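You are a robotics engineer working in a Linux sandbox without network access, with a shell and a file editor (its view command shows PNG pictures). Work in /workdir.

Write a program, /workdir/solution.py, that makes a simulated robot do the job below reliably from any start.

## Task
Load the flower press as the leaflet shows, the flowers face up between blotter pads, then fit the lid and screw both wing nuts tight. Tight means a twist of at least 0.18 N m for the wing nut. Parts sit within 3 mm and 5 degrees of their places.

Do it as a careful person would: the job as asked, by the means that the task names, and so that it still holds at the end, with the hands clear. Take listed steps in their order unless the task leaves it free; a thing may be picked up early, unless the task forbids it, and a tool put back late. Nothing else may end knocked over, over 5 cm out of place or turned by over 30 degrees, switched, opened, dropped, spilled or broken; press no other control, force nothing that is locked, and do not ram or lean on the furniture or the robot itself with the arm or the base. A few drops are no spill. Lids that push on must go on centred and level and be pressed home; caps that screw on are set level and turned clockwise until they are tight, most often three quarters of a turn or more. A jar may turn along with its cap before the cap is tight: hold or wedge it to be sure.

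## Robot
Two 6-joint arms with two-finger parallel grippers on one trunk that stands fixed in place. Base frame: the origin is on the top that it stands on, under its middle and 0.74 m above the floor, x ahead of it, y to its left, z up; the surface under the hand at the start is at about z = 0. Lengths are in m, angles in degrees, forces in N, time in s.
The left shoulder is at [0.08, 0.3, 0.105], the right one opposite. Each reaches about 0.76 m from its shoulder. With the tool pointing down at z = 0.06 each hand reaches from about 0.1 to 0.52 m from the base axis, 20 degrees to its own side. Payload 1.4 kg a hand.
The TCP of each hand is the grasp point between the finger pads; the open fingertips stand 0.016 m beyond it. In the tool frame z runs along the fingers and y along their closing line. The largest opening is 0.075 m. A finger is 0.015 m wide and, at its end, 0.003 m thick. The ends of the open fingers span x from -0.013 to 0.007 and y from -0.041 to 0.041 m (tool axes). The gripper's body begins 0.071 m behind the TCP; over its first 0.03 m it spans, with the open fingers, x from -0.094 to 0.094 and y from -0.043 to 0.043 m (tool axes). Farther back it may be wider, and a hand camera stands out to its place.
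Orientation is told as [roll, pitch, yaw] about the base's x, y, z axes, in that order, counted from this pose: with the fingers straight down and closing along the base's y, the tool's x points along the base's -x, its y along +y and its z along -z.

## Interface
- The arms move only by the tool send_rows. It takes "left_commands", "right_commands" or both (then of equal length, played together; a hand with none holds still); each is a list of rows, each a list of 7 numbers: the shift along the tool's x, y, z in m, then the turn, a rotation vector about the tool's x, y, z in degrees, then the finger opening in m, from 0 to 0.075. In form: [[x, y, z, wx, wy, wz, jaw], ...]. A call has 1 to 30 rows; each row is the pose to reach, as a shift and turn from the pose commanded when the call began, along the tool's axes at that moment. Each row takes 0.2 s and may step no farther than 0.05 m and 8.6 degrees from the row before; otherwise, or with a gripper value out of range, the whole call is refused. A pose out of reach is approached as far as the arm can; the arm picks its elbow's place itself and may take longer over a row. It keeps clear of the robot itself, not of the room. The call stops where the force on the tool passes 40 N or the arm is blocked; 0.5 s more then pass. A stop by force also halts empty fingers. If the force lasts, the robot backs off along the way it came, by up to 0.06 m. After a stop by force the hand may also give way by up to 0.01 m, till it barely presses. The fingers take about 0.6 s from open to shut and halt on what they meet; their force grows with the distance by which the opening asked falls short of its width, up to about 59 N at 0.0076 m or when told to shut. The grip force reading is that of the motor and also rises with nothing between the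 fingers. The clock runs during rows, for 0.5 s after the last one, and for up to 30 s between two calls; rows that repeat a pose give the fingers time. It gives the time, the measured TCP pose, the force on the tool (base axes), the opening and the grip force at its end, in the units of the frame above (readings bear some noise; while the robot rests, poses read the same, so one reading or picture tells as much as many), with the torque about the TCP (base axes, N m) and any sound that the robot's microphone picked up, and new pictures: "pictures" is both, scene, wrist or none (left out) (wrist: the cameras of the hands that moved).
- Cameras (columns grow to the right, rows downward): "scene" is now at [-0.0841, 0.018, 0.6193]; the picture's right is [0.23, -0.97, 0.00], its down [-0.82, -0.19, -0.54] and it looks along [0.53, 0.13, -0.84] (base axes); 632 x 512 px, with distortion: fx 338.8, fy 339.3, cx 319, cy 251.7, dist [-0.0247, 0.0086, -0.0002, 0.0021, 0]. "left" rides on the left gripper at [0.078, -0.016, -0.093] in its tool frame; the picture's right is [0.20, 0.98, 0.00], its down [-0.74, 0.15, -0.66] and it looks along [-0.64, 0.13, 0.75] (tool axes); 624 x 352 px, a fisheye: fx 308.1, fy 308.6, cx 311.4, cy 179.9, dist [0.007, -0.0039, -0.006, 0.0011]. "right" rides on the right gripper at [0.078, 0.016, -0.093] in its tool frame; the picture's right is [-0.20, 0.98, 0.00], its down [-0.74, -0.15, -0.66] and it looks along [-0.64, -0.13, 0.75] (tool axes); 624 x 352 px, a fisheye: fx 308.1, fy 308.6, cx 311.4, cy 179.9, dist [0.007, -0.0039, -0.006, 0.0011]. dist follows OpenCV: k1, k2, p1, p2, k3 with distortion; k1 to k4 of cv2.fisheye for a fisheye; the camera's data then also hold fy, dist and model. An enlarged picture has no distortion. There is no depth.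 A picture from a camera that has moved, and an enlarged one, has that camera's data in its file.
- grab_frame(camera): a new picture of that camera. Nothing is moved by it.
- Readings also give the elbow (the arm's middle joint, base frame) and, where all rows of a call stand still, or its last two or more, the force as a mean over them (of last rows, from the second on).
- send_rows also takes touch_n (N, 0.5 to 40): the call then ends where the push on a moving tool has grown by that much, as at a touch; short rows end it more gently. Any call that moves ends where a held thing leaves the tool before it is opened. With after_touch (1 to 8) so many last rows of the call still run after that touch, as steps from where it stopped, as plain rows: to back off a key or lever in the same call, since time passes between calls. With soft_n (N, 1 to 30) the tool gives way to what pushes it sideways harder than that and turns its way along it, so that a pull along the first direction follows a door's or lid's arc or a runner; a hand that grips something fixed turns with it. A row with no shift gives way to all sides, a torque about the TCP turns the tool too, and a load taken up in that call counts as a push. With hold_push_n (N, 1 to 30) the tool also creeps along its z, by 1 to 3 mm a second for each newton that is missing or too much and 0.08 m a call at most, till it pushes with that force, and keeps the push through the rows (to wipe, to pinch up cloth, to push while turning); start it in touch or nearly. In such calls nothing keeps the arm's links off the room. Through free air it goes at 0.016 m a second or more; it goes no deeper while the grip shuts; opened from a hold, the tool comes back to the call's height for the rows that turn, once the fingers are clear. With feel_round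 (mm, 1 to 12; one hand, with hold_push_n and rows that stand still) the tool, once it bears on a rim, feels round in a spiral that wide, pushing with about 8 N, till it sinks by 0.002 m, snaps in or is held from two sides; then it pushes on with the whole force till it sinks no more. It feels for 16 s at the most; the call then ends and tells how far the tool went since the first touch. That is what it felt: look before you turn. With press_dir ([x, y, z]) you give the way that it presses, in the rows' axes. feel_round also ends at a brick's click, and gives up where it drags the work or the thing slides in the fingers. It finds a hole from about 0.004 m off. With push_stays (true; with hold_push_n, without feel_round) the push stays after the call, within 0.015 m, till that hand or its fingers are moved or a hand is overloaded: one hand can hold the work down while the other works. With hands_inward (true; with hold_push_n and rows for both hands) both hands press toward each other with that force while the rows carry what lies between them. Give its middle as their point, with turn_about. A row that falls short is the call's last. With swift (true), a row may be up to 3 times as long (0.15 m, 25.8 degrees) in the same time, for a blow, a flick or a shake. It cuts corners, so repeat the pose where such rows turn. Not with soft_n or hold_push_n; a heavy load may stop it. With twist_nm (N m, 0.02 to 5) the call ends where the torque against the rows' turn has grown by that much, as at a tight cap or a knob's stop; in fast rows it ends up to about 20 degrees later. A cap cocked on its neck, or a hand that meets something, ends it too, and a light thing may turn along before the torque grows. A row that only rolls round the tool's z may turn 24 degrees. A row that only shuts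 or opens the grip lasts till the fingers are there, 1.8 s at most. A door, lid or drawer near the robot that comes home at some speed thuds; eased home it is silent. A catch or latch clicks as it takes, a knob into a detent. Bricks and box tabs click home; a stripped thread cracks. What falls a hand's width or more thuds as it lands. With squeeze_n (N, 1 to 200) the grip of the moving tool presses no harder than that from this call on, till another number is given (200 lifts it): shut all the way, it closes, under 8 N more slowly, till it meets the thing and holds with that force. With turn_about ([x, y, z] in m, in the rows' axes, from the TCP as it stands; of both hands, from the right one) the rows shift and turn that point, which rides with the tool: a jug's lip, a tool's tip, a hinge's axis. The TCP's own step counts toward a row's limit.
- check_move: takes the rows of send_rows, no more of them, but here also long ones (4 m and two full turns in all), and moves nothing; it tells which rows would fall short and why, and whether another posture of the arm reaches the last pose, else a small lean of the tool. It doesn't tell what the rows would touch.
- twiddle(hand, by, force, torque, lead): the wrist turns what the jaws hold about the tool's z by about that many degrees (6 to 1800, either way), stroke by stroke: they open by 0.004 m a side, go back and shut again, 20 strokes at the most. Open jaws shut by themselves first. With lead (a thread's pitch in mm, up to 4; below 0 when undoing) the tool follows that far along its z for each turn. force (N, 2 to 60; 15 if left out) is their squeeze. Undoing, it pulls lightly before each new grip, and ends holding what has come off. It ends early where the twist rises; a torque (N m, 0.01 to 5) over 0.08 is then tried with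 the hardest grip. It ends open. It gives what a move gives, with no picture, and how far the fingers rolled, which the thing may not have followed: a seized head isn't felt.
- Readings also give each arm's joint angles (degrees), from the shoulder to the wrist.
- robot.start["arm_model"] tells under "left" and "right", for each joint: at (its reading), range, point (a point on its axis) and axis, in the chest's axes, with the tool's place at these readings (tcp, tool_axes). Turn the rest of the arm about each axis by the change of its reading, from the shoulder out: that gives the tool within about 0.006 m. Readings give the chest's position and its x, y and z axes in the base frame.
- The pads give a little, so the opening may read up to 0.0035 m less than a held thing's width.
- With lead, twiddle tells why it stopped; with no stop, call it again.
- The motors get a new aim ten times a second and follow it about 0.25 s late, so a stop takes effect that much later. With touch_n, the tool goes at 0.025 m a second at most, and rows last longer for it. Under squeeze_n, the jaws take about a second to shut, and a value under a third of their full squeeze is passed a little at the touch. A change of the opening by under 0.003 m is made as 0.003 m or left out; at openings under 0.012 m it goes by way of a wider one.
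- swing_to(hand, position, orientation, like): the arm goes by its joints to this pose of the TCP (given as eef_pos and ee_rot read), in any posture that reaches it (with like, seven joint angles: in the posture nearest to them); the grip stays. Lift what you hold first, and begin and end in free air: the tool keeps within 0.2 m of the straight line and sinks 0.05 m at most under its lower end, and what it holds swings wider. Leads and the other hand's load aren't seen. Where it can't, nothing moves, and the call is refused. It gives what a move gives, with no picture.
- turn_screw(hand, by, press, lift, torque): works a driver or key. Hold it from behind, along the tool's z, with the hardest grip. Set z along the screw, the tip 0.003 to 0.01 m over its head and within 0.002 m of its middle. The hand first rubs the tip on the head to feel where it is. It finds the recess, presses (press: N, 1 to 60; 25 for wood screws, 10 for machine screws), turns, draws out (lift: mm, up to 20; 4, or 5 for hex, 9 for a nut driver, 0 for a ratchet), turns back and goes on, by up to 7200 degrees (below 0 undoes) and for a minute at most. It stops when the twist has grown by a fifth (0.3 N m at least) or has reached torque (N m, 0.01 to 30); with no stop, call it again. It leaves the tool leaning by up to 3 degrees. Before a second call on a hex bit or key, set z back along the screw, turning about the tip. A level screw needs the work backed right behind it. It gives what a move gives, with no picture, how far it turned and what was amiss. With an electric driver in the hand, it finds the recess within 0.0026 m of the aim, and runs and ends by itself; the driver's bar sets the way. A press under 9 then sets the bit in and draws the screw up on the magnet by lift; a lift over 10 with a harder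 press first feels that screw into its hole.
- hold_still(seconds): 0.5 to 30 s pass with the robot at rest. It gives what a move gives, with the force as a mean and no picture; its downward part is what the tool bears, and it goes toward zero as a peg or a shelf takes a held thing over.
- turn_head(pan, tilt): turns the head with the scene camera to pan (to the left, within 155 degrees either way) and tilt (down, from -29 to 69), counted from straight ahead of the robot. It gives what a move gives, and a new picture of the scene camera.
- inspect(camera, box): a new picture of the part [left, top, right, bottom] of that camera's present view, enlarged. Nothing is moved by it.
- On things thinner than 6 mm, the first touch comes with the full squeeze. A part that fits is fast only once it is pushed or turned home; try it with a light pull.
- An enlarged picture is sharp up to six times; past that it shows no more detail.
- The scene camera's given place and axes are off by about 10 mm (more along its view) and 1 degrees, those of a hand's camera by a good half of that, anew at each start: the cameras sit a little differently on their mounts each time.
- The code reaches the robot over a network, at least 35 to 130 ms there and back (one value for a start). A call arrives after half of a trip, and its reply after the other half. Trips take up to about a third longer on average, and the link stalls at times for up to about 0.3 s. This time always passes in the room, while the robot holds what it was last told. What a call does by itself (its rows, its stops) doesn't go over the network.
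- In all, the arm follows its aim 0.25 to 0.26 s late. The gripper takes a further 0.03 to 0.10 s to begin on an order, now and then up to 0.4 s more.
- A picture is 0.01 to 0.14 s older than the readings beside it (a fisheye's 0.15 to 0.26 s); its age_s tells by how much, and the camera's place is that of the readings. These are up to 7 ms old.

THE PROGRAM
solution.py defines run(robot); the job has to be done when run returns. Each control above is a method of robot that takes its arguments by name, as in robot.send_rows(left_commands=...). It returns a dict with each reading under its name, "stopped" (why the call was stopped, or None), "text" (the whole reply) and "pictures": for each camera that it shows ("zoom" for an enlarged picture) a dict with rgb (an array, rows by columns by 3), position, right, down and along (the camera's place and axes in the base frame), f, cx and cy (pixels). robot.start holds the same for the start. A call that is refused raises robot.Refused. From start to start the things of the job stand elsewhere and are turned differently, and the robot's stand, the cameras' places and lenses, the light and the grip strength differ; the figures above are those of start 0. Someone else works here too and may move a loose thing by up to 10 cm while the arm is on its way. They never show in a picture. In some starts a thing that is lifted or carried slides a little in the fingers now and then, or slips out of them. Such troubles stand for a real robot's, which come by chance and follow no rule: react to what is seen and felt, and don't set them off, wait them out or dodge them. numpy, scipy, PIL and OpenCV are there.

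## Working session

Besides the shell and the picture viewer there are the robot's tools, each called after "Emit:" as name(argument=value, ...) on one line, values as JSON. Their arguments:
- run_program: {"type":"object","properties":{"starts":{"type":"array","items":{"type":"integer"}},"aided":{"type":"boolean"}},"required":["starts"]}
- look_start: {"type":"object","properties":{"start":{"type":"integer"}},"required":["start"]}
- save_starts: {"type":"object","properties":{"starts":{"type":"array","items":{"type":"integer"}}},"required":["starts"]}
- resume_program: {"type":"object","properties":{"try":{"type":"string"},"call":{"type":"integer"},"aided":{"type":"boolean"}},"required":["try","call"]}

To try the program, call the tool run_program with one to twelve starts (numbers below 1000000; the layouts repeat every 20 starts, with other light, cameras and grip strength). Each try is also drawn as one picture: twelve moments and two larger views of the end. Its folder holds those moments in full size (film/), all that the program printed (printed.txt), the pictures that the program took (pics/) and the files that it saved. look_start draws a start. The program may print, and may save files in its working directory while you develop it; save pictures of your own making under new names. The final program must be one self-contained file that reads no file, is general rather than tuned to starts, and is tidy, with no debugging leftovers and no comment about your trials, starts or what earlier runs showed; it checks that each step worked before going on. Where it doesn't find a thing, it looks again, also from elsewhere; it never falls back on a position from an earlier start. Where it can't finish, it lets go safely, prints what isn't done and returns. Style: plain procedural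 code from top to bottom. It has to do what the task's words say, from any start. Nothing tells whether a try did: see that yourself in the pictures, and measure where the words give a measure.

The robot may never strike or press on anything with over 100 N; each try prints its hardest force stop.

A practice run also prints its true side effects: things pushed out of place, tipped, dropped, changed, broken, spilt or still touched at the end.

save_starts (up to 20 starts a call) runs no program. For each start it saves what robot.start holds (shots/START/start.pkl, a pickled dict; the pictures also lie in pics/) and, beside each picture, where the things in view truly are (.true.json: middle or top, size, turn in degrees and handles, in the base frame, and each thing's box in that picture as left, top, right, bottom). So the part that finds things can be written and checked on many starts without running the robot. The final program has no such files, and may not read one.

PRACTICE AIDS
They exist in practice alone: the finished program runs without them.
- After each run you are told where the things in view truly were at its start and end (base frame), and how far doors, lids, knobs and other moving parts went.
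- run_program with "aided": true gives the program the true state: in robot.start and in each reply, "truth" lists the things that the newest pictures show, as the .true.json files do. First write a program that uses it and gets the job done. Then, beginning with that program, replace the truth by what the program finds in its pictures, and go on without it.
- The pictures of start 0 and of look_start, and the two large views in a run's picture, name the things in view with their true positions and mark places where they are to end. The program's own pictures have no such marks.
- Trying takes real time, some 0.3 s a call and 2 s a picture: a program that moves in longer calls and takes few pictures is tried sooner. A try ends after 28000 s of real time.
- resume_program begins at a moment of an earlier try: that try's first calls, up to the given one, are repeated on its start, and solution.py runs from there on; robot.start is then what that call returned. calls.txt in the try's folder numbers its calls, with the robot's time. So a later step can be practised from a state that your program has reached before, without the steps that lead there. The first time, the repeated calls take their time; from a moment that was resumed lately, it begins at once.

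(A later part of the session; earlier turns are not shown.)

```bash
cd /workdir && grep -v "glide" runs/034_start8/dbg.txt | cut -c1-170 | sed -n 1,140p
```

```text
[45 163s] misfit [1.6 2.  1.5 1.4 4.5 3.  2.3 2.5 1.4 1.6 5.3 1.6 1.2 1.3 2.2 1.5 2.6 1.9 0.9 1.3 2.1 2.4 1.9 1.8 1.2 1.6 1.1 1.5 1.3 1.3 1.7 2.2 1.9 1.2 2.9 1.6 2.2 2.9 
 2.  1.9 2.7 1.  2.9 2.2 1.9 1.5 1.4 1.  1.7 1.8 2.3 1.9 3.  3.3 0.5 3.1 2.2 2.3 0.8 0.8]
[45 163s] CHECKPOINT cal
[48 169s] press 0.92 154 [ 0.37 -0.9   0.53 -0.34 -0.09 -0.07]
[48 169s] grip cost 0.4 [20.03 -0.02  8.5 ] tilt 0 yaw -90
[50 172s] take pad 0.91 165 [-0.97 -1.93  0.61 -0.61  0.25 -0.1 ]
[50 172s] grip cost 0.4 [19.94  0.02  8.5 ] tilt 0 yaw -90
[52 177s] width 0.0553 21.0
[54 184s] held pad 0.88 152 1 [ 0.15  0.2   0.63  0.12 -0.05 -0.16]
[60 198s] first [0.09 1.2  0.67 0.04 0.4  0.07]
[61 199s] held pad 0.86 150 1 [-0.   -0.01 -0.03 -0.01  0.06  0.02]
[62 203s] down [-0.32  1.43 -0.18  0.05  0.34  0.09]
[66 208s] press 0.92 98 [ 0.63 -0.3  -0.19 -0.06 -0.15  0.21]
[66 208s] on top pad 0.97 172 [ 0.39 -1.14  1.28 -0.17  0.17 -0.13]
[66 208s] CHECKPOINT pad6
[68 210s] press 0.90 95 [-0.26  0.28  0.04 -0.06 -0.16 -0.06]
[68 210s] pad 0.96 171 [ 0.4  -1.18  1.48 -0.19  0.15 -0.13]
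[69 211s] flower yellow [ 0.26  -0.022  0.013] 1.00 left [0.0, 0.9] 11
[71 215s] see yellow 0.98 1.00 False True [ 0.56 -2.09  1.43] [260.56 -24.09   9.93] tilt 2
[73 220s] width 0.031 3.8
[73 220s] low way 2
[75 227s] in hand 0.98 1.00 False False [ 0.24  1.6   0.12  2.77 -4.73  0.  ]
[80 237s] press 0.93 88 [-0.35 -0.43 -0.04 -0.04 -0.17 -0.1 ]
[80 237s] pad 0.99 148 [ 0.4  -1.14  1.43 -0.13  0.18 -0.17]
[80 237s]   laid 0.96 0.92 False True [-48.34   0.97] tilt 5
[81 239s] flower yellow [ 0.41  -0.118  0.013] 1.00 right [1.7, 0.8] 10
[84 248s] see yellow 0.98 0.90 False True [ 2.59 -2.25 -0.26] [ 412.59 -120.25    8.24] tilt 3
[87 254s] width 0.0317 2.9
[87 254s] pass to [ 0.3831 -0.1032  0.008 ] lean 1
[87 254s] low way 0
[89 259s] in hand 0.99 0.97 False True [ 1.87  1.34  0.39 -0.69 -2.41 -0.  ]
[93 268s] flower yellow [ 0.492 -0.2    0.013] 0.92 right [None, 0.9] 11
[96 276s] see yellow 0.97 0.90 False True [ 3.23 -2.79  0.45] [ 495.23 -202.79    8.95] tilt 19
[98 280s] see yellow 0.98 0.98 False True [ 0.31 -1.19 -1.18] [ 495.54 -203.98    7.78] tilt 20
[104 289s] width 0.0322 2.2
[104 290s] MISHAP there is no way to put the flower down
[110 302s] press 0.93 95 [-0.39 -0.32  0.01 -0.03 -0.1  -0.03]
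[110 302s] pad 0.99 148 [ 0.43 -1.17  1.42 -0.08  0.22 -0.12]
[110 303s]   laid 0.96 0.94 False True [-48.1    0.79] tilt 6
[111 305s] flower yellow [ 0.382 -0.102  0.013] 1.00 right [1.3, 0.8] 10
[114 313s] see yellow 0.98 0.94 False True [ 0.93 -2.08  0.53] [ 382.93 -104.08    9.03] tilt 2
[116 318s] width 0.0305 3.7
[116 318s] pass to [ 0.3831 -0.1032  0.008 ] lean 0
[116 318s] low way 0
[118 323s] in hand 0.99 0.89 False True [-0.2  -0.04  0.16 -1.87 -2.36  0.  ]
[124 335s] flower yellow [ 0.382 -0.102  0.013] 1.00 right [1.3, 0.8] 10
[126 340s] see yellow 0.97 0.94 False True [ 0.82 -0.47  0.14] [ 382.82 -102.47    8.64] tilt 2
[129 345s] width 0.0318 1.5
[129 345s] pass to [ 0.3831 -0.1032  0.008 ] lean -0
[129 345s] low way 0
[131 349s] in hand 0.99 0.95 False True [-0.06 -0.02  0.01 -1.41 -2.65  0.  ]
[135 360s] flower yellow [ 0.356 -0.304  0.013] 0.65 right [None, 0.8] 11
[137 365s] see yellow 0.99 0.37 False False [-1.21 -9.35  3.93] [ 354.79 -313.35   12.43] tilt 25
[137 365s] MISHAP the flower is no longer where it was
[142 373s] press 0.95 101 [ 0.3   0.4   0.12 -0.05 -0.13 -0.02]
[142 373s] pad 0.99 148 [ 0.41 -1.17  1.54 -0.09  0.18 -0.12]
[142 374s]   laid 0.96 0.89 False True [-48.32   0.83] tilt 5
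[143 376s] flower yellow [ 0.382 -0.102  0.013] 1.00 right [1.3, 0.8] 10
[146 385s] see yellow 0.98 0.96 False True [ 1.51 -1.06  0.32] [ 383.51 -103.06    8.82] tilt 2
[148 390s] width 0.0314 2.3
[148 390s] pass to [ 0.3831 -0.1032  0.008 ] lean 0
[148 390s] low way 0
[150 393s] in hand 0.99 0.89 False True [ 0.42  0.28  0.21 -1.93 -2.92  0.  ]
[156 405s] flower yellow [ 0.382 -0.102  0.013] 1.00 right [1.3, 0.8] 10
[158 409s] see yellow 0.98 1.00 False True [ 1.58 -1.2   0.25] [ 383.58 -103.2     8.75] tilt 2
[161 415s] width 0.0304 3.3
[161 415s] pass to [ 0.3831 -0.1032  0.008 ] lean 0
[161 415s] low way 0
[163 419s] in hand 0.99 0.89 False True [-0.19 -0.09  0.17 -0.85 -2.88  0.  ]
[169 430s] flower yellow [ 0.382 -0.1    0.013] 1.00 right [1.4, 0.8] 10
[171 435s] see yellow 0.98 0.96 False True [ 2.06 -2.48  0.39] [ 384.06 -102.48    8.89] tilt 2
[173 439s] width 0.0306 4.6
[173 439s] pass to [ 0.3831 -0.1032  0.008 ] lean 0
[173 439s] low way 0
[175 443s] in hand 0.99 0.89 False True [-0.44 -0.09  0.23 -0.71 -2.45  0.  ]
[181 454s] flower yellow [ 0.382 -0.102  0.013] 1.00 right [1.3, 0.8] 10
[183 458s] see yellow 0.98 0.92 False True [ 1.35 -1.2   0.53] [ 383.35 -103.2     9.03] tilt 2
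[186 464s] width 0.0307 4.4
[186 464s] pass to [ 0.3831 -0.1032  0.008 ] lean -0
[186 464s] low way 0
[188 468s] in hand 0.99 0.92 False True [-0.12  0.02  0.26 -1.82 -2.94  0.  ]
[194 481s] flower yellow [ 0.382 -0.102  0.013] 1.00 right [1.3, 0.8] 10
[196 485s] see yellow 0.98 0.98 False True [ 0.22 -1.17  0.38] [ 382.22 -103.17    8.88] tilt 2
[198 490s] width 0.0308 6.1
[198 490s] pass to [ 0.3831 -0.1032  0.008 ] lean 0
[198 490s] low way 0
[200 495s] in hand 0.99 0.90 False True [ 0.11  0.05  0.2  -2.24 -3.21  0.  ]
[206 507s] flower yellow [ 0.382 -0.102  0.013] 1.00 right [1.3, 0.8] 10
[208 511s] see yellow 0.98 0.98 False True [ 0.89 -0.55  0.35] [ 382.89 -102.55    8.85] tilt 2
[211 517s] width 0.0306 5.4
[211 517s] pass to [ 0.3831 -0.1032  0.008 ] lean -0
[211 517s] low way 0
[213 520s] in hand 0.99 0.87 False True [-0.47 -0.21  0.16 -1.4  -2.74  0.  ]
[217 530s] flower yellow [ 0.376 -0.102  0.013] 0.62 right [1.4, 0.8] 11
[219 533s] see yellow 0.98 0.92 False True [ 7.12 -1.01  0.32] [ 383.12 -103.01    8.82] tilt 2
[221 538s] width 0.0302 4.3
[221 538s] pass to [ 0.3831 -0.1032  0.008 ] lean 0
[221 538s] low way 0
[223 542s] in hand 0.99 0.89 False True [ 0.36  0.49  0.15 -0.01 -2.87 -0.  ]
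[227 549s] flower yellow [ 0.376 -0.102  0.013] 0.62 right [1.4, 0.8] 11
[229 552s] see yellow 0.98 0.94 False True [ 7.36 -0.2   0.2 ] [ 383.36 -102.2     8.7 ] tilt 2
[231 557s] width 0.0317 2.3
[231 557s] pass to [ 0.3831 -0.1032  0.008 ] lean -0
[231 557s] low way 0
[233 561s] in hand 0.99 0.95 False True [ 0.09  0.28  0.27  0.03 -2.12 -0.  ]
[239 573s] flower yellow [ 0.382 -0.1    0.013] 1.00 right [1.4, 0.8] 10
[241 578s] see yellow 0.98 0.96 False True [ 1.49 -2.16  0.52] [ 383.49 -102.16    9.02] tilt 2
[243 583s] width 0.0314 2.0
[243 583s] pass to [ 0.3831 -0.1032  0.008 ] lean 0
[243 583s] low way 0
[245 586s] in hand 0.99 0.92 False True [-0.17 -0.    0.15 -0.79 -2.57  0.  ]
[251 598s] flower yellow [ 0.382 -0.102  0.013] 1.00 right [1.3, 0.8] 10
[253 603s] see yellow 0.98 0.96 False True [ 0.15 -1.66  0.57] [ 382.15 -103.66    9.07] tilt 2
[255 609s] width 0.0302 3.9
[255 609s] pass to [ 0.3831 -0.1032  0.008 ] lean -0
[255 609s] low way 0
[257 613s] in hand 0.99 0.87 False True [ 0.15  0.14  0.21 -1.28 -2.93  0.  ]
[263 624s] flower yellow [ 0.382 -0.1    0.013] 1.00 right [1.4, 0.8] 10
[265 629s] see yellow 0.98 0.96 False True [ 0.08 -2.47  0.2 ] [ 382.08 -102.47    8.7 ] tilt 2
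[267 635s] width 0.0318 2.4
[267 635s] pass to [ 0.3831 -0.1032  0.008 ] lean 0
[267 635s] low way 0
[269 639s] in hand 0.99 0.84 False True [ 0.41  0.33  0.17 -1.18 -3.15  0.  ]
[273 648s] flower yellow [ 0.376 -0.102  0.013] 0.65 right [1.4, 0.8] 11
[275 651s] see yellow 0.98 0.98 False True [ 6.51 -1.43  0.05] [ 382.51 -103.43    8.55] tilt 2
[278 657s] width 0.0302 5.8
[278 657s] pass to [ 0.3831 -0.1032  0.008 ] lean 0
[278 657s] low way 0
[280 661s] in hand 0.99 0.87 False True [-0.12  0.02  0.09 -1.84 -3.06  0.  ]
[286 673s] flower yellow [ 0.382 -0.102  0.013] 1.00 right [1.3, 0.8] 10
[288 678s] see yellow 0.98 0.96 False True [ 1.43 -1.34  0.65] [ 383.43 -103.34    9.15] tilt 2
[290 683s] width 0.0316 2.2
[290 684s] pass to [ 0.3831 -0.1032  0.008 ] lean -0
[290 684s] low way 0
[292 688s] in hand 0.99 0.97 False True [ 0.04  0.16  0.06 -1.09 -2.7   0.  ]
[299 701s] flower yellow [ 0.382 -0.102  0.013] 1.00 right [1.3, 0.8] 10
[301 707s] see yellow 0.98 0.96 False True [ 0.06 -1.76  0.53] [ 382.06 -103.76    9.03] tilt 2
[303 712s] width 0.0312 2.6
[303 712s] pass to [ 0.3831 -0.1032  0.008 ] lean 0
[303 712s] low way 0
```

```bash
cd /workdir && grep -v "glide" runs/034_start14/dbg.txt | cut -c1-170 | tail -70
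```

```text
[258 604s] MISHAP the flower is no longer where it was
[261 608s] press 0.93 63 [ 0.03  0.16  0.21 -0.05 -0.08  0.03]
[261 609s] pad 0.96 160 [ 0.81  0.12  0.86 -0.13  0.44 -0.1 ]
[261 609s]   laid 0.54 0.21 False True [ 94.23 -23.6 ] tilt 9
[261 609s] flower purple [0.3002 0.0278 0.0493] 1.00 left [7.3] 10
[263 613s] see purple 0.76 0.26 False True [  6.05 -22.17  -0.05] [306.28   5.59  44.71] tilt 17
[263 613s] MISHAP the flower is no longer where it was
[266 617s] press 0.93 63 [-0.2  -0.57  0.16 -0.05 -0.05 -0.04]
[266 617s] pad 0.96 161 [ 0.87  0.15  0.88 -0.2   0.45 -0.11]
[266 617s]   laid 0.51 0.24 False True [ 94.42 -23.49] tilt 6
[266 617s] flower purple [0.3001 0.027  0.0493] 1.00 left [7.7] 10
[268 621s] see purple 0.84 0.28 False True [  8.58 -23.02  -0.03] [308.68   4.01  44.79] tilt 17
[268 621s] MISHAP the flower is no longer where it was
[271 625s] press 0.91 62 [ 0.39  0.46  0.18 -0.04 -0.03  0.08]
[271 625s] pad 0.98 164 [ 0.84  0.15  1.04 -0.23  0.46 -0.1 ]
[271 625s]   laid 0.52 0.26 False True [ 94.67 -23.57] tilt 7
[271 626s] flower purple [0.3005 0.0272 0.0495] 1.00 left [8.3] 10
[273 631s] MISHAP the flower is no longer where it was
[276 636s] press 0.91 62 [-0.01 -0.07  0.19 -0.02 -0.08  0.  ]
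[276 636s] pad 0.97 162 [ 0.79  0.18  1.16 -0.25  0.44 -0.12]
[276 636s]   laid 0.53 0.20 False True [ 94.66 -23.89] tilt 9
[276 636s] flower purple [0.3002 0.0272 0.0495] 1.00 left [9.1] 10
[278 640s] see purple 0.76 0.24 False True [  5.51 -21.34  -0.05] [305.69   5.82  45.  ] tilt 17
[278 640s] MISHAP the flower is no longer where it was
[282 644s] press 0.91 62 [ 0.35  0.69  0.16 -0.03 -0.07  0.1 ]
[282 644s] pad 0.98 163 [ 0.87  0.15  0.92 -0.27  0.38 -0.11]
[282 645s]   laid 0.51 0.23 False True [ 94.67 -23.59] tilt 6
[282 645s] flower purple [0.301  0.0278 0.0494] 1.00 left [9.5] 10
[284 649s] see purple 0.76 0.24 False True [  4.58 -22.68  -0.04] [305.63   5.12  44.81] tilt 17
[284 649s] MISHAP the flower is no longer where it was
[287 653s] press 0.91 62 [ 0.15 -0.18  0.19 -0.03 -0.06 -0.  ]
[287 653s] pad 0.96 161 [ 0.85  0.19  1.07 -0.24  0.43 -0.11]
[287 653s]   laid 0.51 0.23 False True [ 94.44 -24.08] tilt 6
[287 653s] flower purple [0.3007 0.0279 0.0495] 1.00 left [10.1] 10
[289 658s] MISHAP the flower is no longer where it was
[292 663s] press 0.91 62 [-0.16 -0.12  0.28 -0.02 -0.08 -0.03]
[292 663s] pad 0.96 160 [ 0.85  0.16  1.12 -0.19  0.41 -0.11]
[292 664s]   laid 0.54 0.24 False True [ 94.9  -23.27] tilt 9
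[292 664s] flower purple [0.3013 0.0273 0.0495] 1.00 left [11.0] 10
[294 667s] see purple 0.76 0.24 False True [  5.03 -21.52  -0.05] [306.33   5.78  44.96] tilt 16
[294 667s] MISHAP the flower is no longer where it was
[297 671s] press 0.93 63 [-0.2  -0.02  0.24 -0.04 -0.06 -0.07]
[297 671s] pad 0.98 163 [ 0.88  0.14  0.93 -0.17  0.43 -0.11]
[297 671s]   laid 0.54 0.19 False True [ 94.77 -23.49] tilt 9
[297 672s] flower purple [0.3008 0.0274 0.0493] 1.00 left [11.3] 10
[299 675s] see purple 0.77 0.24 False True [  4.86 -22.92  -0.04] [305.65   4.49  44.79] tilt 17
[299 675s] MISHAP the flower is no longer where it was
[302 679s] press 0.91 62 [-0.4  -0.26  0.15 -0.05 -0.02 -0.03]
[302 680s] pad 0.98 163 [ 0.87  0.13  0.87 -0.23  0.48 -0.12]
[302 680s]   laid 0.53 0.28 False True [ 94.89 -23.1 ] tilt 7
[302 680s] flower purple [0.3007 0.0271 0.0493] 1.00 left [11.9] 10
[304 684s] MISHAP the flower is no longer where it was
[307 690s] press 0.91 62 [ 0.22 -0.05  0.19 -0.04 -0.08  0.03]
[307 690s] pad 0.98 163 [ 0.87  0.16  0.95 -0.21  0.42 -0.11]
[307 690s]   laid 0.51 0.21 False True [ 94.34 -23.86] tilt 6
[307 690s] flower purple [0.3002 0.0275 0.0494] 1.00 left [12.8] 10
[309 695s] MISHAP the flower is no longer where it was
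[312 700s] press 0.93 63 [ 0.05 -0.32  0.13 -0.04 -0.05 -0.05]
[312 700s] pad 0.96 161 [ 0.78  0.21  1.07 -0.25  0.48 -0.11]
[312 700s]   laid 0.54 0.18 False True [ 94.3  -24.22] tilt 10
[312 700s] flower purple [0.2998 0.0273 0.0495] 1.00 left [13.1] 10
[314 705s] see purple 0.74 0.24 False True [  5.99 -21.18  -0.05] [305.77   6.11  44.92] tilt 15
[314 705s] MISHAP the flower is no longer where it was
[317 709s] press 0.93 63 [ 0.49  1.01  0.23 -0.04 -0.05  0.12]
[317 709s] pad 0.98 163 [ 0.91  0.14  0.88 -0.18  0.47 -0.12]
[317 709s]   laid 0.51 0.24 False True [ 95.03 -23.42] tilt 6
[317 709s] flower purple [0.3013 0.0275 0.0493] 1.00 left [13.7] 10
[319 714s] MISHAP the flower is no longer where it was
[323 721s] TRUE end  base [0.325, 0.121] -89.0 NUT-1 z17 339 [3,114 z14] pu147,-19 pi166,102 pu211,-112 pi261,64 pi293,-114 pu352,139 [-241,-130 z19] [-240,-46 z19] [1,1 
[323 721s] end cpu 58.028261474
```

```bash
cd /workdir && cat tmp/rv.py && python3 tmp/rv.py runs/034_start14 261 263 && cp tmp/a.png tmp/a14.png; ls runs/034_start13 runs/034_start13/film | head -60
```

```text
import sys; sys.path.insert(0,"/workdir")
from devrun import *
run=sys.argv[1]; ims=[]
for c in sys.argv[2:]:
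    g=sorted(glob.glob('runs/%s/views/%04d_*.pkl'%(run,int(c))))[0]
    v,kw=getview(g); im=canvas(v,mask=False); s=400/max(im.shape[:2]); im=cv2.resize(im,None,fx=s,fy=s,interpolation=cv2.INTER_AREA)
    im=np.clip(im*1.25,0,255).astype(np.uint8); cv2.putText(im,c,(5,20),0,.6,(255,255,255),2); ims.append(im)
wr('tmp/a.png',tile(ims,4))
runs/034_start13:
calls.txt
ck_cal.pkl
ck_lid63.pkl
ck_nut_474.pkl
ck_nut_592.pkl
ck_nut_611.pkl
ck_nut_627.pkl
ck_nut_652.pkl
ck_nut_676.pkl
ck_pad21.pkl
ck_pad36.pkl
ck_pad51.pkl
ck_pad6.pkl
ck_pink_313.pkl
ck_purple_203.pkl
ck_yellow_126.pkl
dbg.txt
film
film.png
lags.pkl
log.pkl
pics
printed.txt
solution.py
views

runs/034_start13/film:
00_0s.png
01_65s.png
02_109s.png
03_183s.png
04_267s.png
05_423s.png
06_594s.png
07_860s.png
08_1019s.png
09_1264s.png
10_1483s.png
11_1744s.pngTraceback (most recent call last):
  File "/workdir/tmp/rv.py", line 5, in <module>
    g=sorted(glob.glob('runs/%s/views/%04d_*.pkl'%(run,int(c))))[0]
      ~~~~~~~~~~~~~~~~~~~~~~~~~~~~~~~~~~~~~~~~~~~~~~~~~~~~~~~~~~^^^
IndexError: list index out of range
```

```bash
cd /workdir && cat src/60_slabs.py src/45_small.py
```

```text
# ---------------------------------------------------------------- the press, its pads and its lid

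NEAR = (0.004, 0.004, 0.001, 0.3 * DEG, 0.3 * DEG, 2 * DEG)
ON_TOP = (0.003, 0.003, 0.003, 2 * DEG, 2 * DEG, 2 * DEG)
HELD = (0.006, 0.006, 0.004, 6 * DEG, 6 * DEG, 4 * DEG)


def set_press(T):
    """Notes the base's pose, with its x the way the left hand faces when it works there."""
    way = azimuth(job.left, T[:2, 3]) - 20 * DEG
    job.press = level(*T[:2, 3], RESTING_TOP["base"], way + wrap(heading(T) - way, np.pi))
    job.bolts = np.vstack([np.linspace(apply(job.press, (side * BOLT_X, 0, 0)), bolt_tip(side), 13) for side in (-1, 1)])


def stack_top():
    return RESTING_TOP["base"] + job.stack


def find_press():
    """Looks for a press that has been moved, by the slab on its top."""
    for look in lookouts():
        loose = [T for poses in job.slabs.values() for T in poses]
        for fit in find_slabs(look, job.top_kind, 2, loose, stack_top(), 0.45):
            if abs(fit.T[2, 3] - stack_top()) < 0.012:
                set_press(fit.T)
                park(job.right)
                return
    raise Trouble("the press was not found")


def look_at_press():
    """Finds the base anew with the left hand's camera, and gives the view."""
    arm = job.left
    park(job.right)
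    for _ in attempts(3, "the press could not be made out"):
        goal = hand_over(apply(job.press, (-0.073, -0.02, 0)), job.travel_z - TIP, heading(job.press) + 11 * DEG)
        travel(arm, leaned(arm, goal, 30 * DEG) if reach(arm, goal) is None else goal, exact=True, jaw=arm.jaw and OPEN)
        view = hand_view(arm, apply(job.press, box_corners(0.115, 0.05, -0.015, 0.075)))
        keep("press", view, T=job.press, stack=job.stack)
        rim = Bag(**vars(view))
        if job.stack:
            hide(rim, apply(job.press, box_corners(0.1, 0.028, 0, job.stack + FLOWER_H)), 4)
        for side in job.nuts_on:
            hide(rim, apply(job.press, box_corners(0.017, 0.017, job.stack, job.stack + 0.028) + (side * BOLT_X, 0, 0)))
        for spread, searches in ((NEAR, SEARCH), (3 * np.array(NEAR), WIDE_SEARCH)):
            fit = fit_slab(rim, "base", job.press, spread, searches, bolts_from=job.stack)
            dbg("press %.2f" % fit.share, fit.count, mm(gap(fit.T, job.press)))
            if fit.share > 0.7 and fit.count > 30:
                set_press(fit.T)
                return view
        find_press()


def next_slab(kind):
    """The pose of the loose pad or lid that is to go on next."""
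    if not job.slabs[kind]:
        for look in lookouts():
            job.slabs[kind] = [fit.T for fit in find_slabs(look, kind, 1, [job.press])]
            if job.slabs[kind]:
                break
        else:
            raise Trouble("the %s was not found" % kind)
        park(job.right)
    job.slabs[kind].sort(key=lambda T: -T[0, 3])
    return job.slabs[kind].pop(0)


def over_press(kind, hold, underside):
    """The tool's pose that holds the slab level and true to the bolts, with its underside at a height."""
    T = level(*job.press[:2, 3], underside + SLAB[kind][2], heading(job.press))
    return T @ level(0, 0, 0, 0 if hold[0, 0] < 0 else np.pi) @ inverse(hold)


def slab_grip(kind, T):
    """The pose in which the left hand best takes a resting slab across its width."""
    arm, points, options = job.left, obstacles(), []
    floor = BOARD_TOP if T[2, 3] - SLAB[kind][2] > 0.004 else 0.0
    slope = np.arcsin(T[2, 0]) * (tilt(T) > 2 * DEG)
    for yaw, sense in ((heading(T), 1), (heading(T) + np.pi, -1)):
        for shift in np.arange(-0.04, 0.041, 0.01):
            for lean in np.array([0, 7, 14, 21]) * DEG:
                place = apply(T, (shift, 0, 0))
                tip_z = max(place[2] - (0.0075 if kind == "pad" else 0.0095), floor + 0.0015)
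                grip = hand_over(place, tip_z, yaw, lean + sense * slope)
                hover, down = (over_press(kind, inverse(grip) @ T, z) for z in (BOLT_TOP + 0.018, stack_top()))
                cost = (20 * abs(shift) + 3 * lean + 0.1 * abs(wrap(yaw - heading(job.press)))
                        + crowding(arm, grip, OPEN, points) + crowding(arm, down, OPEN, job.bolts)
                        + 10 * (reach(arm, hover) is None))
                options.append(Bag(T=grip, cost=cost))
    grip = first_in_reach(arm, options, 4 * DEG)
    if grip is None:
        raise Mishap("the %s lies out of reach" % kind)
    dbg("grip cost %.1f" % grip.cost, mm(apply(inverse(T), grip.T[:3, 3])), "tilt %.0f yaw %.0f" % (tilt(grip.T) / DEG, facing(grip.T) / DEG))
    return grip.T


def holds_slab(kind):
    return job.left.jaw == 0 and abs(job.left.width - 2 * SLAB[kind][1] + 0.001) < 0.004


def take_slab(kind, T):
    """Picks up a pad or the lid; gives its pose in the hand and the pose in which it was taken."""
    arm, grip = job.left, slab_grip(kind, T)
    for looks in range(3):
        travel(arm, above(arm, grip, 0.035), exact=True, jaw=OPEN)
        view = hand_view(arm, apply(T, box_corners(0.11, 0.04, -0.005, 0.005)))
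        fit = search_slab(view, kind, T, LOOSE)
        keep("take_" + kind, view, T0=T, T=fit.T)
        dbg("take", kind, "%.2f" % fit.share, fit.count, mm(gap(fit.T, T)))
        if fit.share < 0.65:
            raise Mishap("the %s is no longer where it was" % kind)
        T, grip = fit.T, slab_grip(kind, fit.T)
        if np.linalg.norm(gap(grip, tool(arm))[3:]) < 20 * DEG:
            break
    approach(arm, grip, 0.0012, 0.016, span=0.04)
    set_jaw(arm, 0.0, squeeze_n=25)
    dbg("width", arm.width, arm.reply["left_grasp_force"])
    if not holds_slab(kind):
        raise Mishap("the %s was not gripped" % kind)
    return inverse(tool(arm)) @ T, tool(arm)


def slab_in_hand(kind, hold):
    """Looks how the held slab sits in the hand now."""
    arm, tip = job.left, pose(p=(0, 0, TIP - 0.004))
    if not holds_slab(kind):
        raise Mishap("the %s slipped out" % kind)
    view, fits = hand_view(arm, apply(tool(arm) @ hold, box_corners(0.115, 0.035, -0.015, 0.015))), []
    for shift, pitch in ((0, 0), (0, 9), (0, -9), (0.012, 0), (-0.012, 0), (0, 18), (0, -18)):
        slid = nudged(tip, np.array([shift, 0, 0, 0, pitch * DEG, 0])) @ inverse(tip)
        fits.append(fit_slab(view, kind, tool(arm) @ slid @ hold, HELD, WIDE_SEARCH))
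        if fits[-1].share > 0.8:
            break
    fit = max(fits, key=lambda fit: fit.share)
    keep("held_" + kind, view, T0=tool(arm) @ hold, T=fit.T)
    dbg("held", kind, "%.2f" % fit.share, fit.count, len(fits), mm(gap(fit.T, tool(arm) @ hold)))
    if fit.share < 0.6:
        raise Mishap("the %s has slid in the hand" % kind)
    return inverse(tool(arm)) @ fit.T


def swing_over(goal, **options):
    """Carries a held slab to a pose above the bolts; a wide turn is made well clear of the leaflet."""
    arm = job.left
    here, via = tool(arm), np.r_[arm.points[0][:2] + (0.25, 0.02), TRAVEL_Z + 0.004]
    way = way_up(arm, here, via[2])
    if abs(wrap(facing(here) - facing(goal))) > 45 * DEG:
        way += in_reach(arm, [pose(here[:3, :3], via), pose(goal[:3, :3], via)])
    move(arm, way + way_up(arm, goal, TRAVEL_Z)[::-1] + [goal], 0.025, **options)


def fit_over_bolts(kind, hold):
    """Carries the held slab to the press, threads it on both bolts and sets it down."""
    arm = job.left
    swing_over(above(arm, over_press(kind, hold, BOLT_TOP + 0.003), 0.011), exact=True)
    for attempt in range(6):
        hold = slab_in_hand(kind, hold)
        aside = 0.0012 * (attempt > 1) * np.array([np.cos(attempt * np.pi / 2), np.sin(attempt * np.pi / 2), 0, 0, 0, 0])
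        approach(arm, nudged(over_press(kind, hold, BOLT_TOP + 0.003), aside), 0.0005, 0.009, hold[:3, 3], BOLT_X)
        move(arm, [raised(tool(arm), -0.012)], 0.003)
        dbg("first", mm(gap(over_press(kind, hold, BOLT_TOP - 0.009) @ hold, tool(arm) @ hold)))
        hold = slab_in_hand(kind, hold)
        if apply(tool(arm) @ hold, [(x, 0, -SLAB[kind][2]) for x in (-BOLT_X, BOLT_X)])[:, 2].max() < BOLT_TOP - 0.004:
            break
        dbg("MISSED")
        keep("scene_miss", scene_view(apply(job.press, box_corners(0.125, 0.06, -0.02, 0.08))), T=tool(arm) @ hold, press=job.press)
        move(arm, [raised(tool(arm), 0.015), above(arm, over_press(kind, hold, BOLT_TOP + 0.003), 0.011)], 0.005, exact=True)
    else:
        raise Mishap("the %s would not go over the bolts" % kind)
    bed = job.top + (0.002 if job.stack == 0 else 0.0008 + FLOWER_H * bool(job.layer))
    move(arm, [raised(tool(arm), over_press(kind, hold, bed)[2, 3] - tool(arm)[2, 3])], 0.005)
    dbg("down", mm(gap(over_press(kind, hold, bed) @ hold, tool(arm) @ hold)))
    set_jaw(arm, 0.07)
    move(arm, [raised(tool(arm), 0.015)], 0.005)


def put_back(kind, grip):
    """Takes a slab that is still in the hand back to where it was picked up."""
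    try:
        if holds_slab(kind):
            swing_over(raised(grip, 0.02))
            move(job.left, [raised(grip, 0.003)], 0.005)
    except Mishap:
        pass


def fit_top(view, kind):
    """Fits the slab on top of the stack. The lid's edges do not show against the base, nor behind a nut."""
    top, view = raised(job.press, job.stack), Bag(**vars(view))
    if kind == "lid":
        face = covered(view, [box_corners(0.1, 0.024, -0.001, 0)], top)
        view.clear = view.clear * (face | ~covered(view, [box_corners(0.108, 0.043, -0.015, 0)], job.press))
        for x in (-BOLT_X, BOLT_X):
            hide(view, apply(top, np.vstack([ring(0.017, 0.02, 12), ring(0.012, 0, 12)]) + (x, 0, 0)))
    return fit_slab(view, kind, top, ON_TOP, holes=False)


def slab_is_on(kind):
    """Looks whether a new slab lies true on the stack, and notes it if so."""
    below = job.stack
    job.stack += SLAB[kind][2] + FLOWER_H * bool(job.layer)
    fit = fit_top(look_at_press(), kind)
    off = gap(fit.T, raised(job.press, job.stack))
    dbg("on top", kind, "%.2f" % fit.share, fit.count, mm(off))
    if fit.share < 0.7 or np.abs(off[:2]).max() > 0.004 or abs(off[2]) > 0.004 or tilt(fit.T) > 3 * DEG:
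        job.stack = below
        return False
    job.top, job.top_kind, job.layer = fit.T[2, 3], kind, []
    return True


def add_slab(kind):
    """Puts a pad or the lid on the stack."""
    colour = job.layer and job.layer[0].kind
    for attempt in attempts(6, "the %s could not be fitted" % kind):
        grip = None
        try:
            if attempt and colour:
                add_flowers(colour)
            elif attempt or job.stack == 0:
                look_at_press()
            hold, grip = take_slab(kind, next_slab(kind))
            fit_over_bolts(kind, hold)
        except Mishap as mishap:
            dbg("MISHAP", mishap)
            keep("scene_mishap", scene_view(box_corners(0.2, 0.3, 0, 0.02) + (0.33, 0.2, 0)))
            if grip is not None:
                put_back(kind, grip)
            back_off(job.left)
        if grip is not None and slab_is_on(kind):
            return


# ---------------------------------------------------------------- flowers and nuts in pictures

def ring(radius, z, count=48):
    angle = np.arange(count) * 2 * np.pi / count
    return np.c_[radius * np.cos(angle), radius * np.sin(angle), np.full(count, z)]


def flower_cloud(rings=FLOWER_RINGS):
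    """A flower's petals, or its upturned back, as a convex cloud of points from the middle of its underside."""
    return np.vstack([ring(radius, z) for radius, z in rings])


def nut_parts():
    """A nut's hub and wings as convex clouds of points, from the middle of its underside."""
    corners = np.array(WING)
    outline = np.vstack([np.linspace(a, b, 4, endpoint=False) for a, b in zip(corners, np.roll(corners, -1, 0))])
    wings = [np.array([(side * x, y, z) for x, z in outline for y in (-WING_HALF, WING_HALF)]) for side in (-1, 1)]
    return [np.vstack([ring(HUB_R, 0), ring(HUB_R, HUB_H)])] + wings


def signed_distance(mask):
    """Pixels from the mask's edge, below zero inside."""
    mask = mask.astype(np.uint8)
    inside, outside = (cv2.distanceTransform(m, cv2.DIST_L2, cv2.DIST_MASK_PRECISE) for m in (mask, 1 - mask))
    return cv2.GaussianBlur(np.where(mask, 0.5 - inside, outside - 0.5).astype(np.float32), (0, 0), 1)


def grown(mask, pixels):
    """The mask grown by a round margin; shrunk if that is below zero."""
    if pixels < 0:
        return ~grown(~mask, -pixels)
    return cv2.distanceTransform((~mask).astype(np.uint8), cv2.DIST_L2, cv2.DIST_MASK_PRECISE) <= pixels


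def pixels_per_mm(view, place):
    return 0.001 * view.lens["f"] / np.linalg.norm(place - view.T[:3, 3])


def covered(view, parts, T):
    """The pixels that a shape covers."""
    mask = np.zeros(view.clear.shape, np.uint8)
    for part in parts:
        hull = cv2.convexHull((project(view, apply(T, part)) * 16).astype(np.int32))
        cv2.fillConvexPoly(mask, hull, 1, shift=4)
    return mask > 0


def silhouette(view, parts, T):
    """The points of a shape that lie on its outline and are in plain view."""
    pixels = [project(view, apply(T, part)) for part in parts]
    hulls = [cv2.convexHull(p.astype(np.float32)) for p in pixels]
    points, pixels = np.vstack(parts), np.vstack(pixels)
    depth = np.max([[cv2.pointPolygonTest(hull, (float(u), float(v)), True) for u, v in pixels] for hull in hulls], 0)
    return points[(depth < 0.05) & (sample(view.clear, pixels[:, None])[:, 0] > 0.99)]


def fit_outline(view, mask, parts, T, spread, anchor=None):
    """Fits a shape's pose to a mask; an anchor is a point of the shape and the pixel where it shows."""
    per_mm = pixels_per_mm(view, T[:3, 3])
    distance, spread, x = signed_distance(mask) / per_mm, np.asarray(spread, float), np.zeros(6)

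    def beyond(x, points):
        pixels = project(view, apply(nudged(T, x * spread), points))
        return map_coordinates(distance, pixels.T[::-1], order=1, mode="nearest")

    def misses(x, points, scale):
        miss = beyond(x, points) / scale
        extra = [] if anchor is None else (project(view, apply(nudged(T, x * spread), anchor[0])) - anchor[1]) / per_mm
        return np.r_[0.7 * miss / (1 + miss ** 2) ** 0.4, 4 * np.array(extra), x]

    for scale in (2.0, 1.0, 0.5, 0.35):
        points = silhouette(view, parts, nudged(T, x * spread))
        if len(points) < 10:
            return Bag(T=T, cover=0.0, snug=0.0)
        x = least_squares(misses, x, args=(points, scale), method="lm", xtol=1e-3).x
    shape = covered(view, parts, nudged(T, x * spread)) & (view.clear > 0)
    return Bag(T=nudged(T, x * spread), cover=(shape & mask).sum() / max(1, shape.sum()),
               snug=np.mean(np.abs(beyond(x, points)) < 0.8))


def patch_near(view, kind, place, radius, low, high):
    """The patch of a colour that lies in an upright cylinder, without threads and specks."""
    region = covered(view, [np.vstack([ring(radius, low), ring(radius, high)])], pose(p=place))
    mask = (likeness(view, kind) > 0.5) & region & (view.clear > 0)
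    if kind in LAYERS:
        mask |= (likeness(view, "green") > 0.5) & region & (view.clear > 0)
    thread = 0.35 * pixels_per_mm(view, place)
    mask = grown(grown(mask, -thread), thread) & mask
    count, labels = cv2.connectedComponents(mask.astype(np.uint8))
    core = covered(view, [ring(0.55 * radius, (low + high) / 2)], pose(p=place))
    inner = np.bincount(labels[core & mask], minlength=count)
    return (inner > 0.1 * inner.max())[labels]


def filled(mask):
    """The mask without its holes."""
    contours = cv2.findContours(mask.astype(np.uint8), cv2.RETR_EXTERNAL, cv2.CHAIN_APPROX_SIMPLE)[0]
    return cv2.drawContours(np.zeros(mask.shape, np.uint8), contours, -1, 1, -1) > 0


def find_heart(view, colour, T, squash, mask):
    """The pixel at the middle of a flower's heart, a smooth disc of another hue; None if it does not show."""
    per_mm, middle = pixels_per_mm(view, T[:3, 3]), project(view, apply(T, HEART_Z * UP))
    half = int(9 * per_mm)
    light = np.log(cv2.GaussianBlur(view.light, (0, 0), max(0.8, 0.2 * per_mm)))
    rough = np.minimum(np.hypot(*np.gradient(light)) * per_mm, 0.3)
    hue = view.red - 0.3 * view.yellow if colour == "yellow" else 0.3 * view.yellow

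    def disc(scale):
        kernel = np.zeros((2 * half + 1,) * 2, np.uint8)
        outline = project(view, apply(T, ring(scale * HEART_R, HEART_Z) @ squash)) - middle + half
        return cv2.fillConvexPoly(kernel, (16 * outline).astype(np.int32), 1, shift=4).astype(np.float32)

    def mean(image, kernel):
        return cv2.filter2D(image * view.clear, -1, kernel) / (cv2.filter2D(view.clear, -1, kernel) + 1)

    inner, rim, outer = disc(0.8), disc(1.2) - disc(0.9), disc(1.5) - disc(1.05)
    score = mean(rough, rim) - 2 * mean(rough, inner) + mean(hue, disc(1.0)) - mean(hue, outer)
    score *= covered(view, [ring(0.011, HEART_Z)], T) & grown(mask, -4 * per_mm)
    shown = cv2.filter2D(view.clear, -1, disc(1.0) / disc(1.0).sum())
    row, column = np.unravel_index((score * (shown > 0.3)).argmax(), score.shape)
    return np.array([column, row], float) if score[row, column] > 0.07 and shown[row, column] > 0.85 else None


def fit_flower(view, colour, T, spread, squash=np.eye(3)):
    """Fits a flower by the tips of its petals and by its heart, or by its green back if it lies face down."""
    per_mm = pixels_per_mm(view, T[:3, 3])
    mask = patch_near(view, colour, T[:3, 3], FLOWER_R + 0.008, -0.004, 0.009)
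    if mask.sum() < 150 * per_mm ** 2:
        return Bag(T=T, cover=0.0, snug=0.0, face_down=False, anchored=False)
    back = filled(grown(grown(mask & (likeness(view, "green") > 0.5), -per_mm), per_mm))
    if back.sum() > 100 * per_mm ** 2:
        middle = ground_point(view, np.argwhere(back).mean(0)[::-1], T[2, 3] + FLOWER_H) - FLOWER_H * UP
        fit = fit_outline(view, back, [flower_cloud(BACK_RINGS) @ squash], pose(T[:3, :3], middle), spread)
        return Bag(**vars(fit), face_down=True, anchored=False)
    mask = filled(grown(grown(mask, 8 * per_mm), -8 * per_mm))
    heart = find_heart(view, colour, T, squash, mask)
    fit = fit_outline(view, mask, [flower_cloud() @ squash], T, spread, None if heart is None else (HEART_Z * UP, heart))
    return Bag(**vars(fit), face_down=False, anchored=heart is not None)


def guess_nut(view, mask, floors, tilts):
    """The pose, on one of these floors and with one of these tilts, in which a nut best fills the mask."""
    parts, pixel, guesses = nut_parts(), np.argwhere(mask).mean(0)[::-1], []
    for tipped in tilts:
        for yaw in np.arange(0, 360 if tipped else 180, 10) * DEG:
            R = spin(yaw * UP) @ spin([tipped, 0, 0])
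            middle, lowest = R @ (0.007 * UP), (np.vstack(parts) @ R.T)[:, 2].min()
            guesses += [pose(R, ground_point(view, pixel, z - lowest + middle[2]) - middle) for z in floors]
    return min(guesses, key=lambda T: (covered(view, parts, T) & (view.clear > 0) ^ mask).sum())


def fit_nut(view, T, spread, floors=None, tilts=(0,)):
    """Fits a wing nut near a pose. With floors given, only its rough place is taken as known."""
    mask = filled(patch_near(view, "brass", T[:3, 3], 0.026, -0.008, 0.02))
    if floors and mask.any():
        T = guess_nut(view, mask, floors, tilts)
    return fit_outline(view, mask, nut_parts(), T, spread)


def ground_point(view, pixel, z):
    """The point at this height that shows at a pixel of an enlarged picture."""
    lens = view.lens
    ray = view.T[:3, :3] @ ((pixel[0] - lens["cx"]) / lens["f"], (pixel[1] - lens["cy"]) / lens["f"], 1)
    return view.T[:3, 3] + ray * (z - view.T[2, 3]) / ray[2]


def spots(view, kind, centre, half, z, radius, least):
    """Places where a round patch of a colour and size stands out, the plainest first."""
    cell = 0.002
    grid = ground_grid(centre, half[0] + 0.04, half[1] + 0.04, z, cell)
    pixels = project(view, grid)
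    image = likeness(view, kind)
    if kind in LAYERS:
        image = np.maximum(image, filled(image > 0.5).astype(np.float32))
    evidence = sample(image * view.clear, pixels)
    if kind == "brass":
        evidence[grown(cv2.blur(evidence, (31, 31)) > 0.7, 22)] = 0
    reach_ = np.linalg.norm(ground_grid((0, 0), 0.036, 0.036, 0, cell), axis=-1)
    inside, around = reach_ < radius, (reach_ > radius + 0.005) & (reach_ < radius + 0.012)
    score = cv2.filter2D(evidence, -1, (inside / inside.sum() - 1.2 * around / around.sum()).astype(np.float32))
    score[(np.abs(grid[..., :2] - centre[:2]) > half).any(-1)] = 0
    places = []
    while score.max() > least:
        at = np.unravel_index(score.argmax(), score.shape)
        places.append(Bag(p=grid[at], score=float(score[at])))
        score[np.linalg.norm(grid - grid[at], axis=-1) < 0.03] = 0
    return places
```

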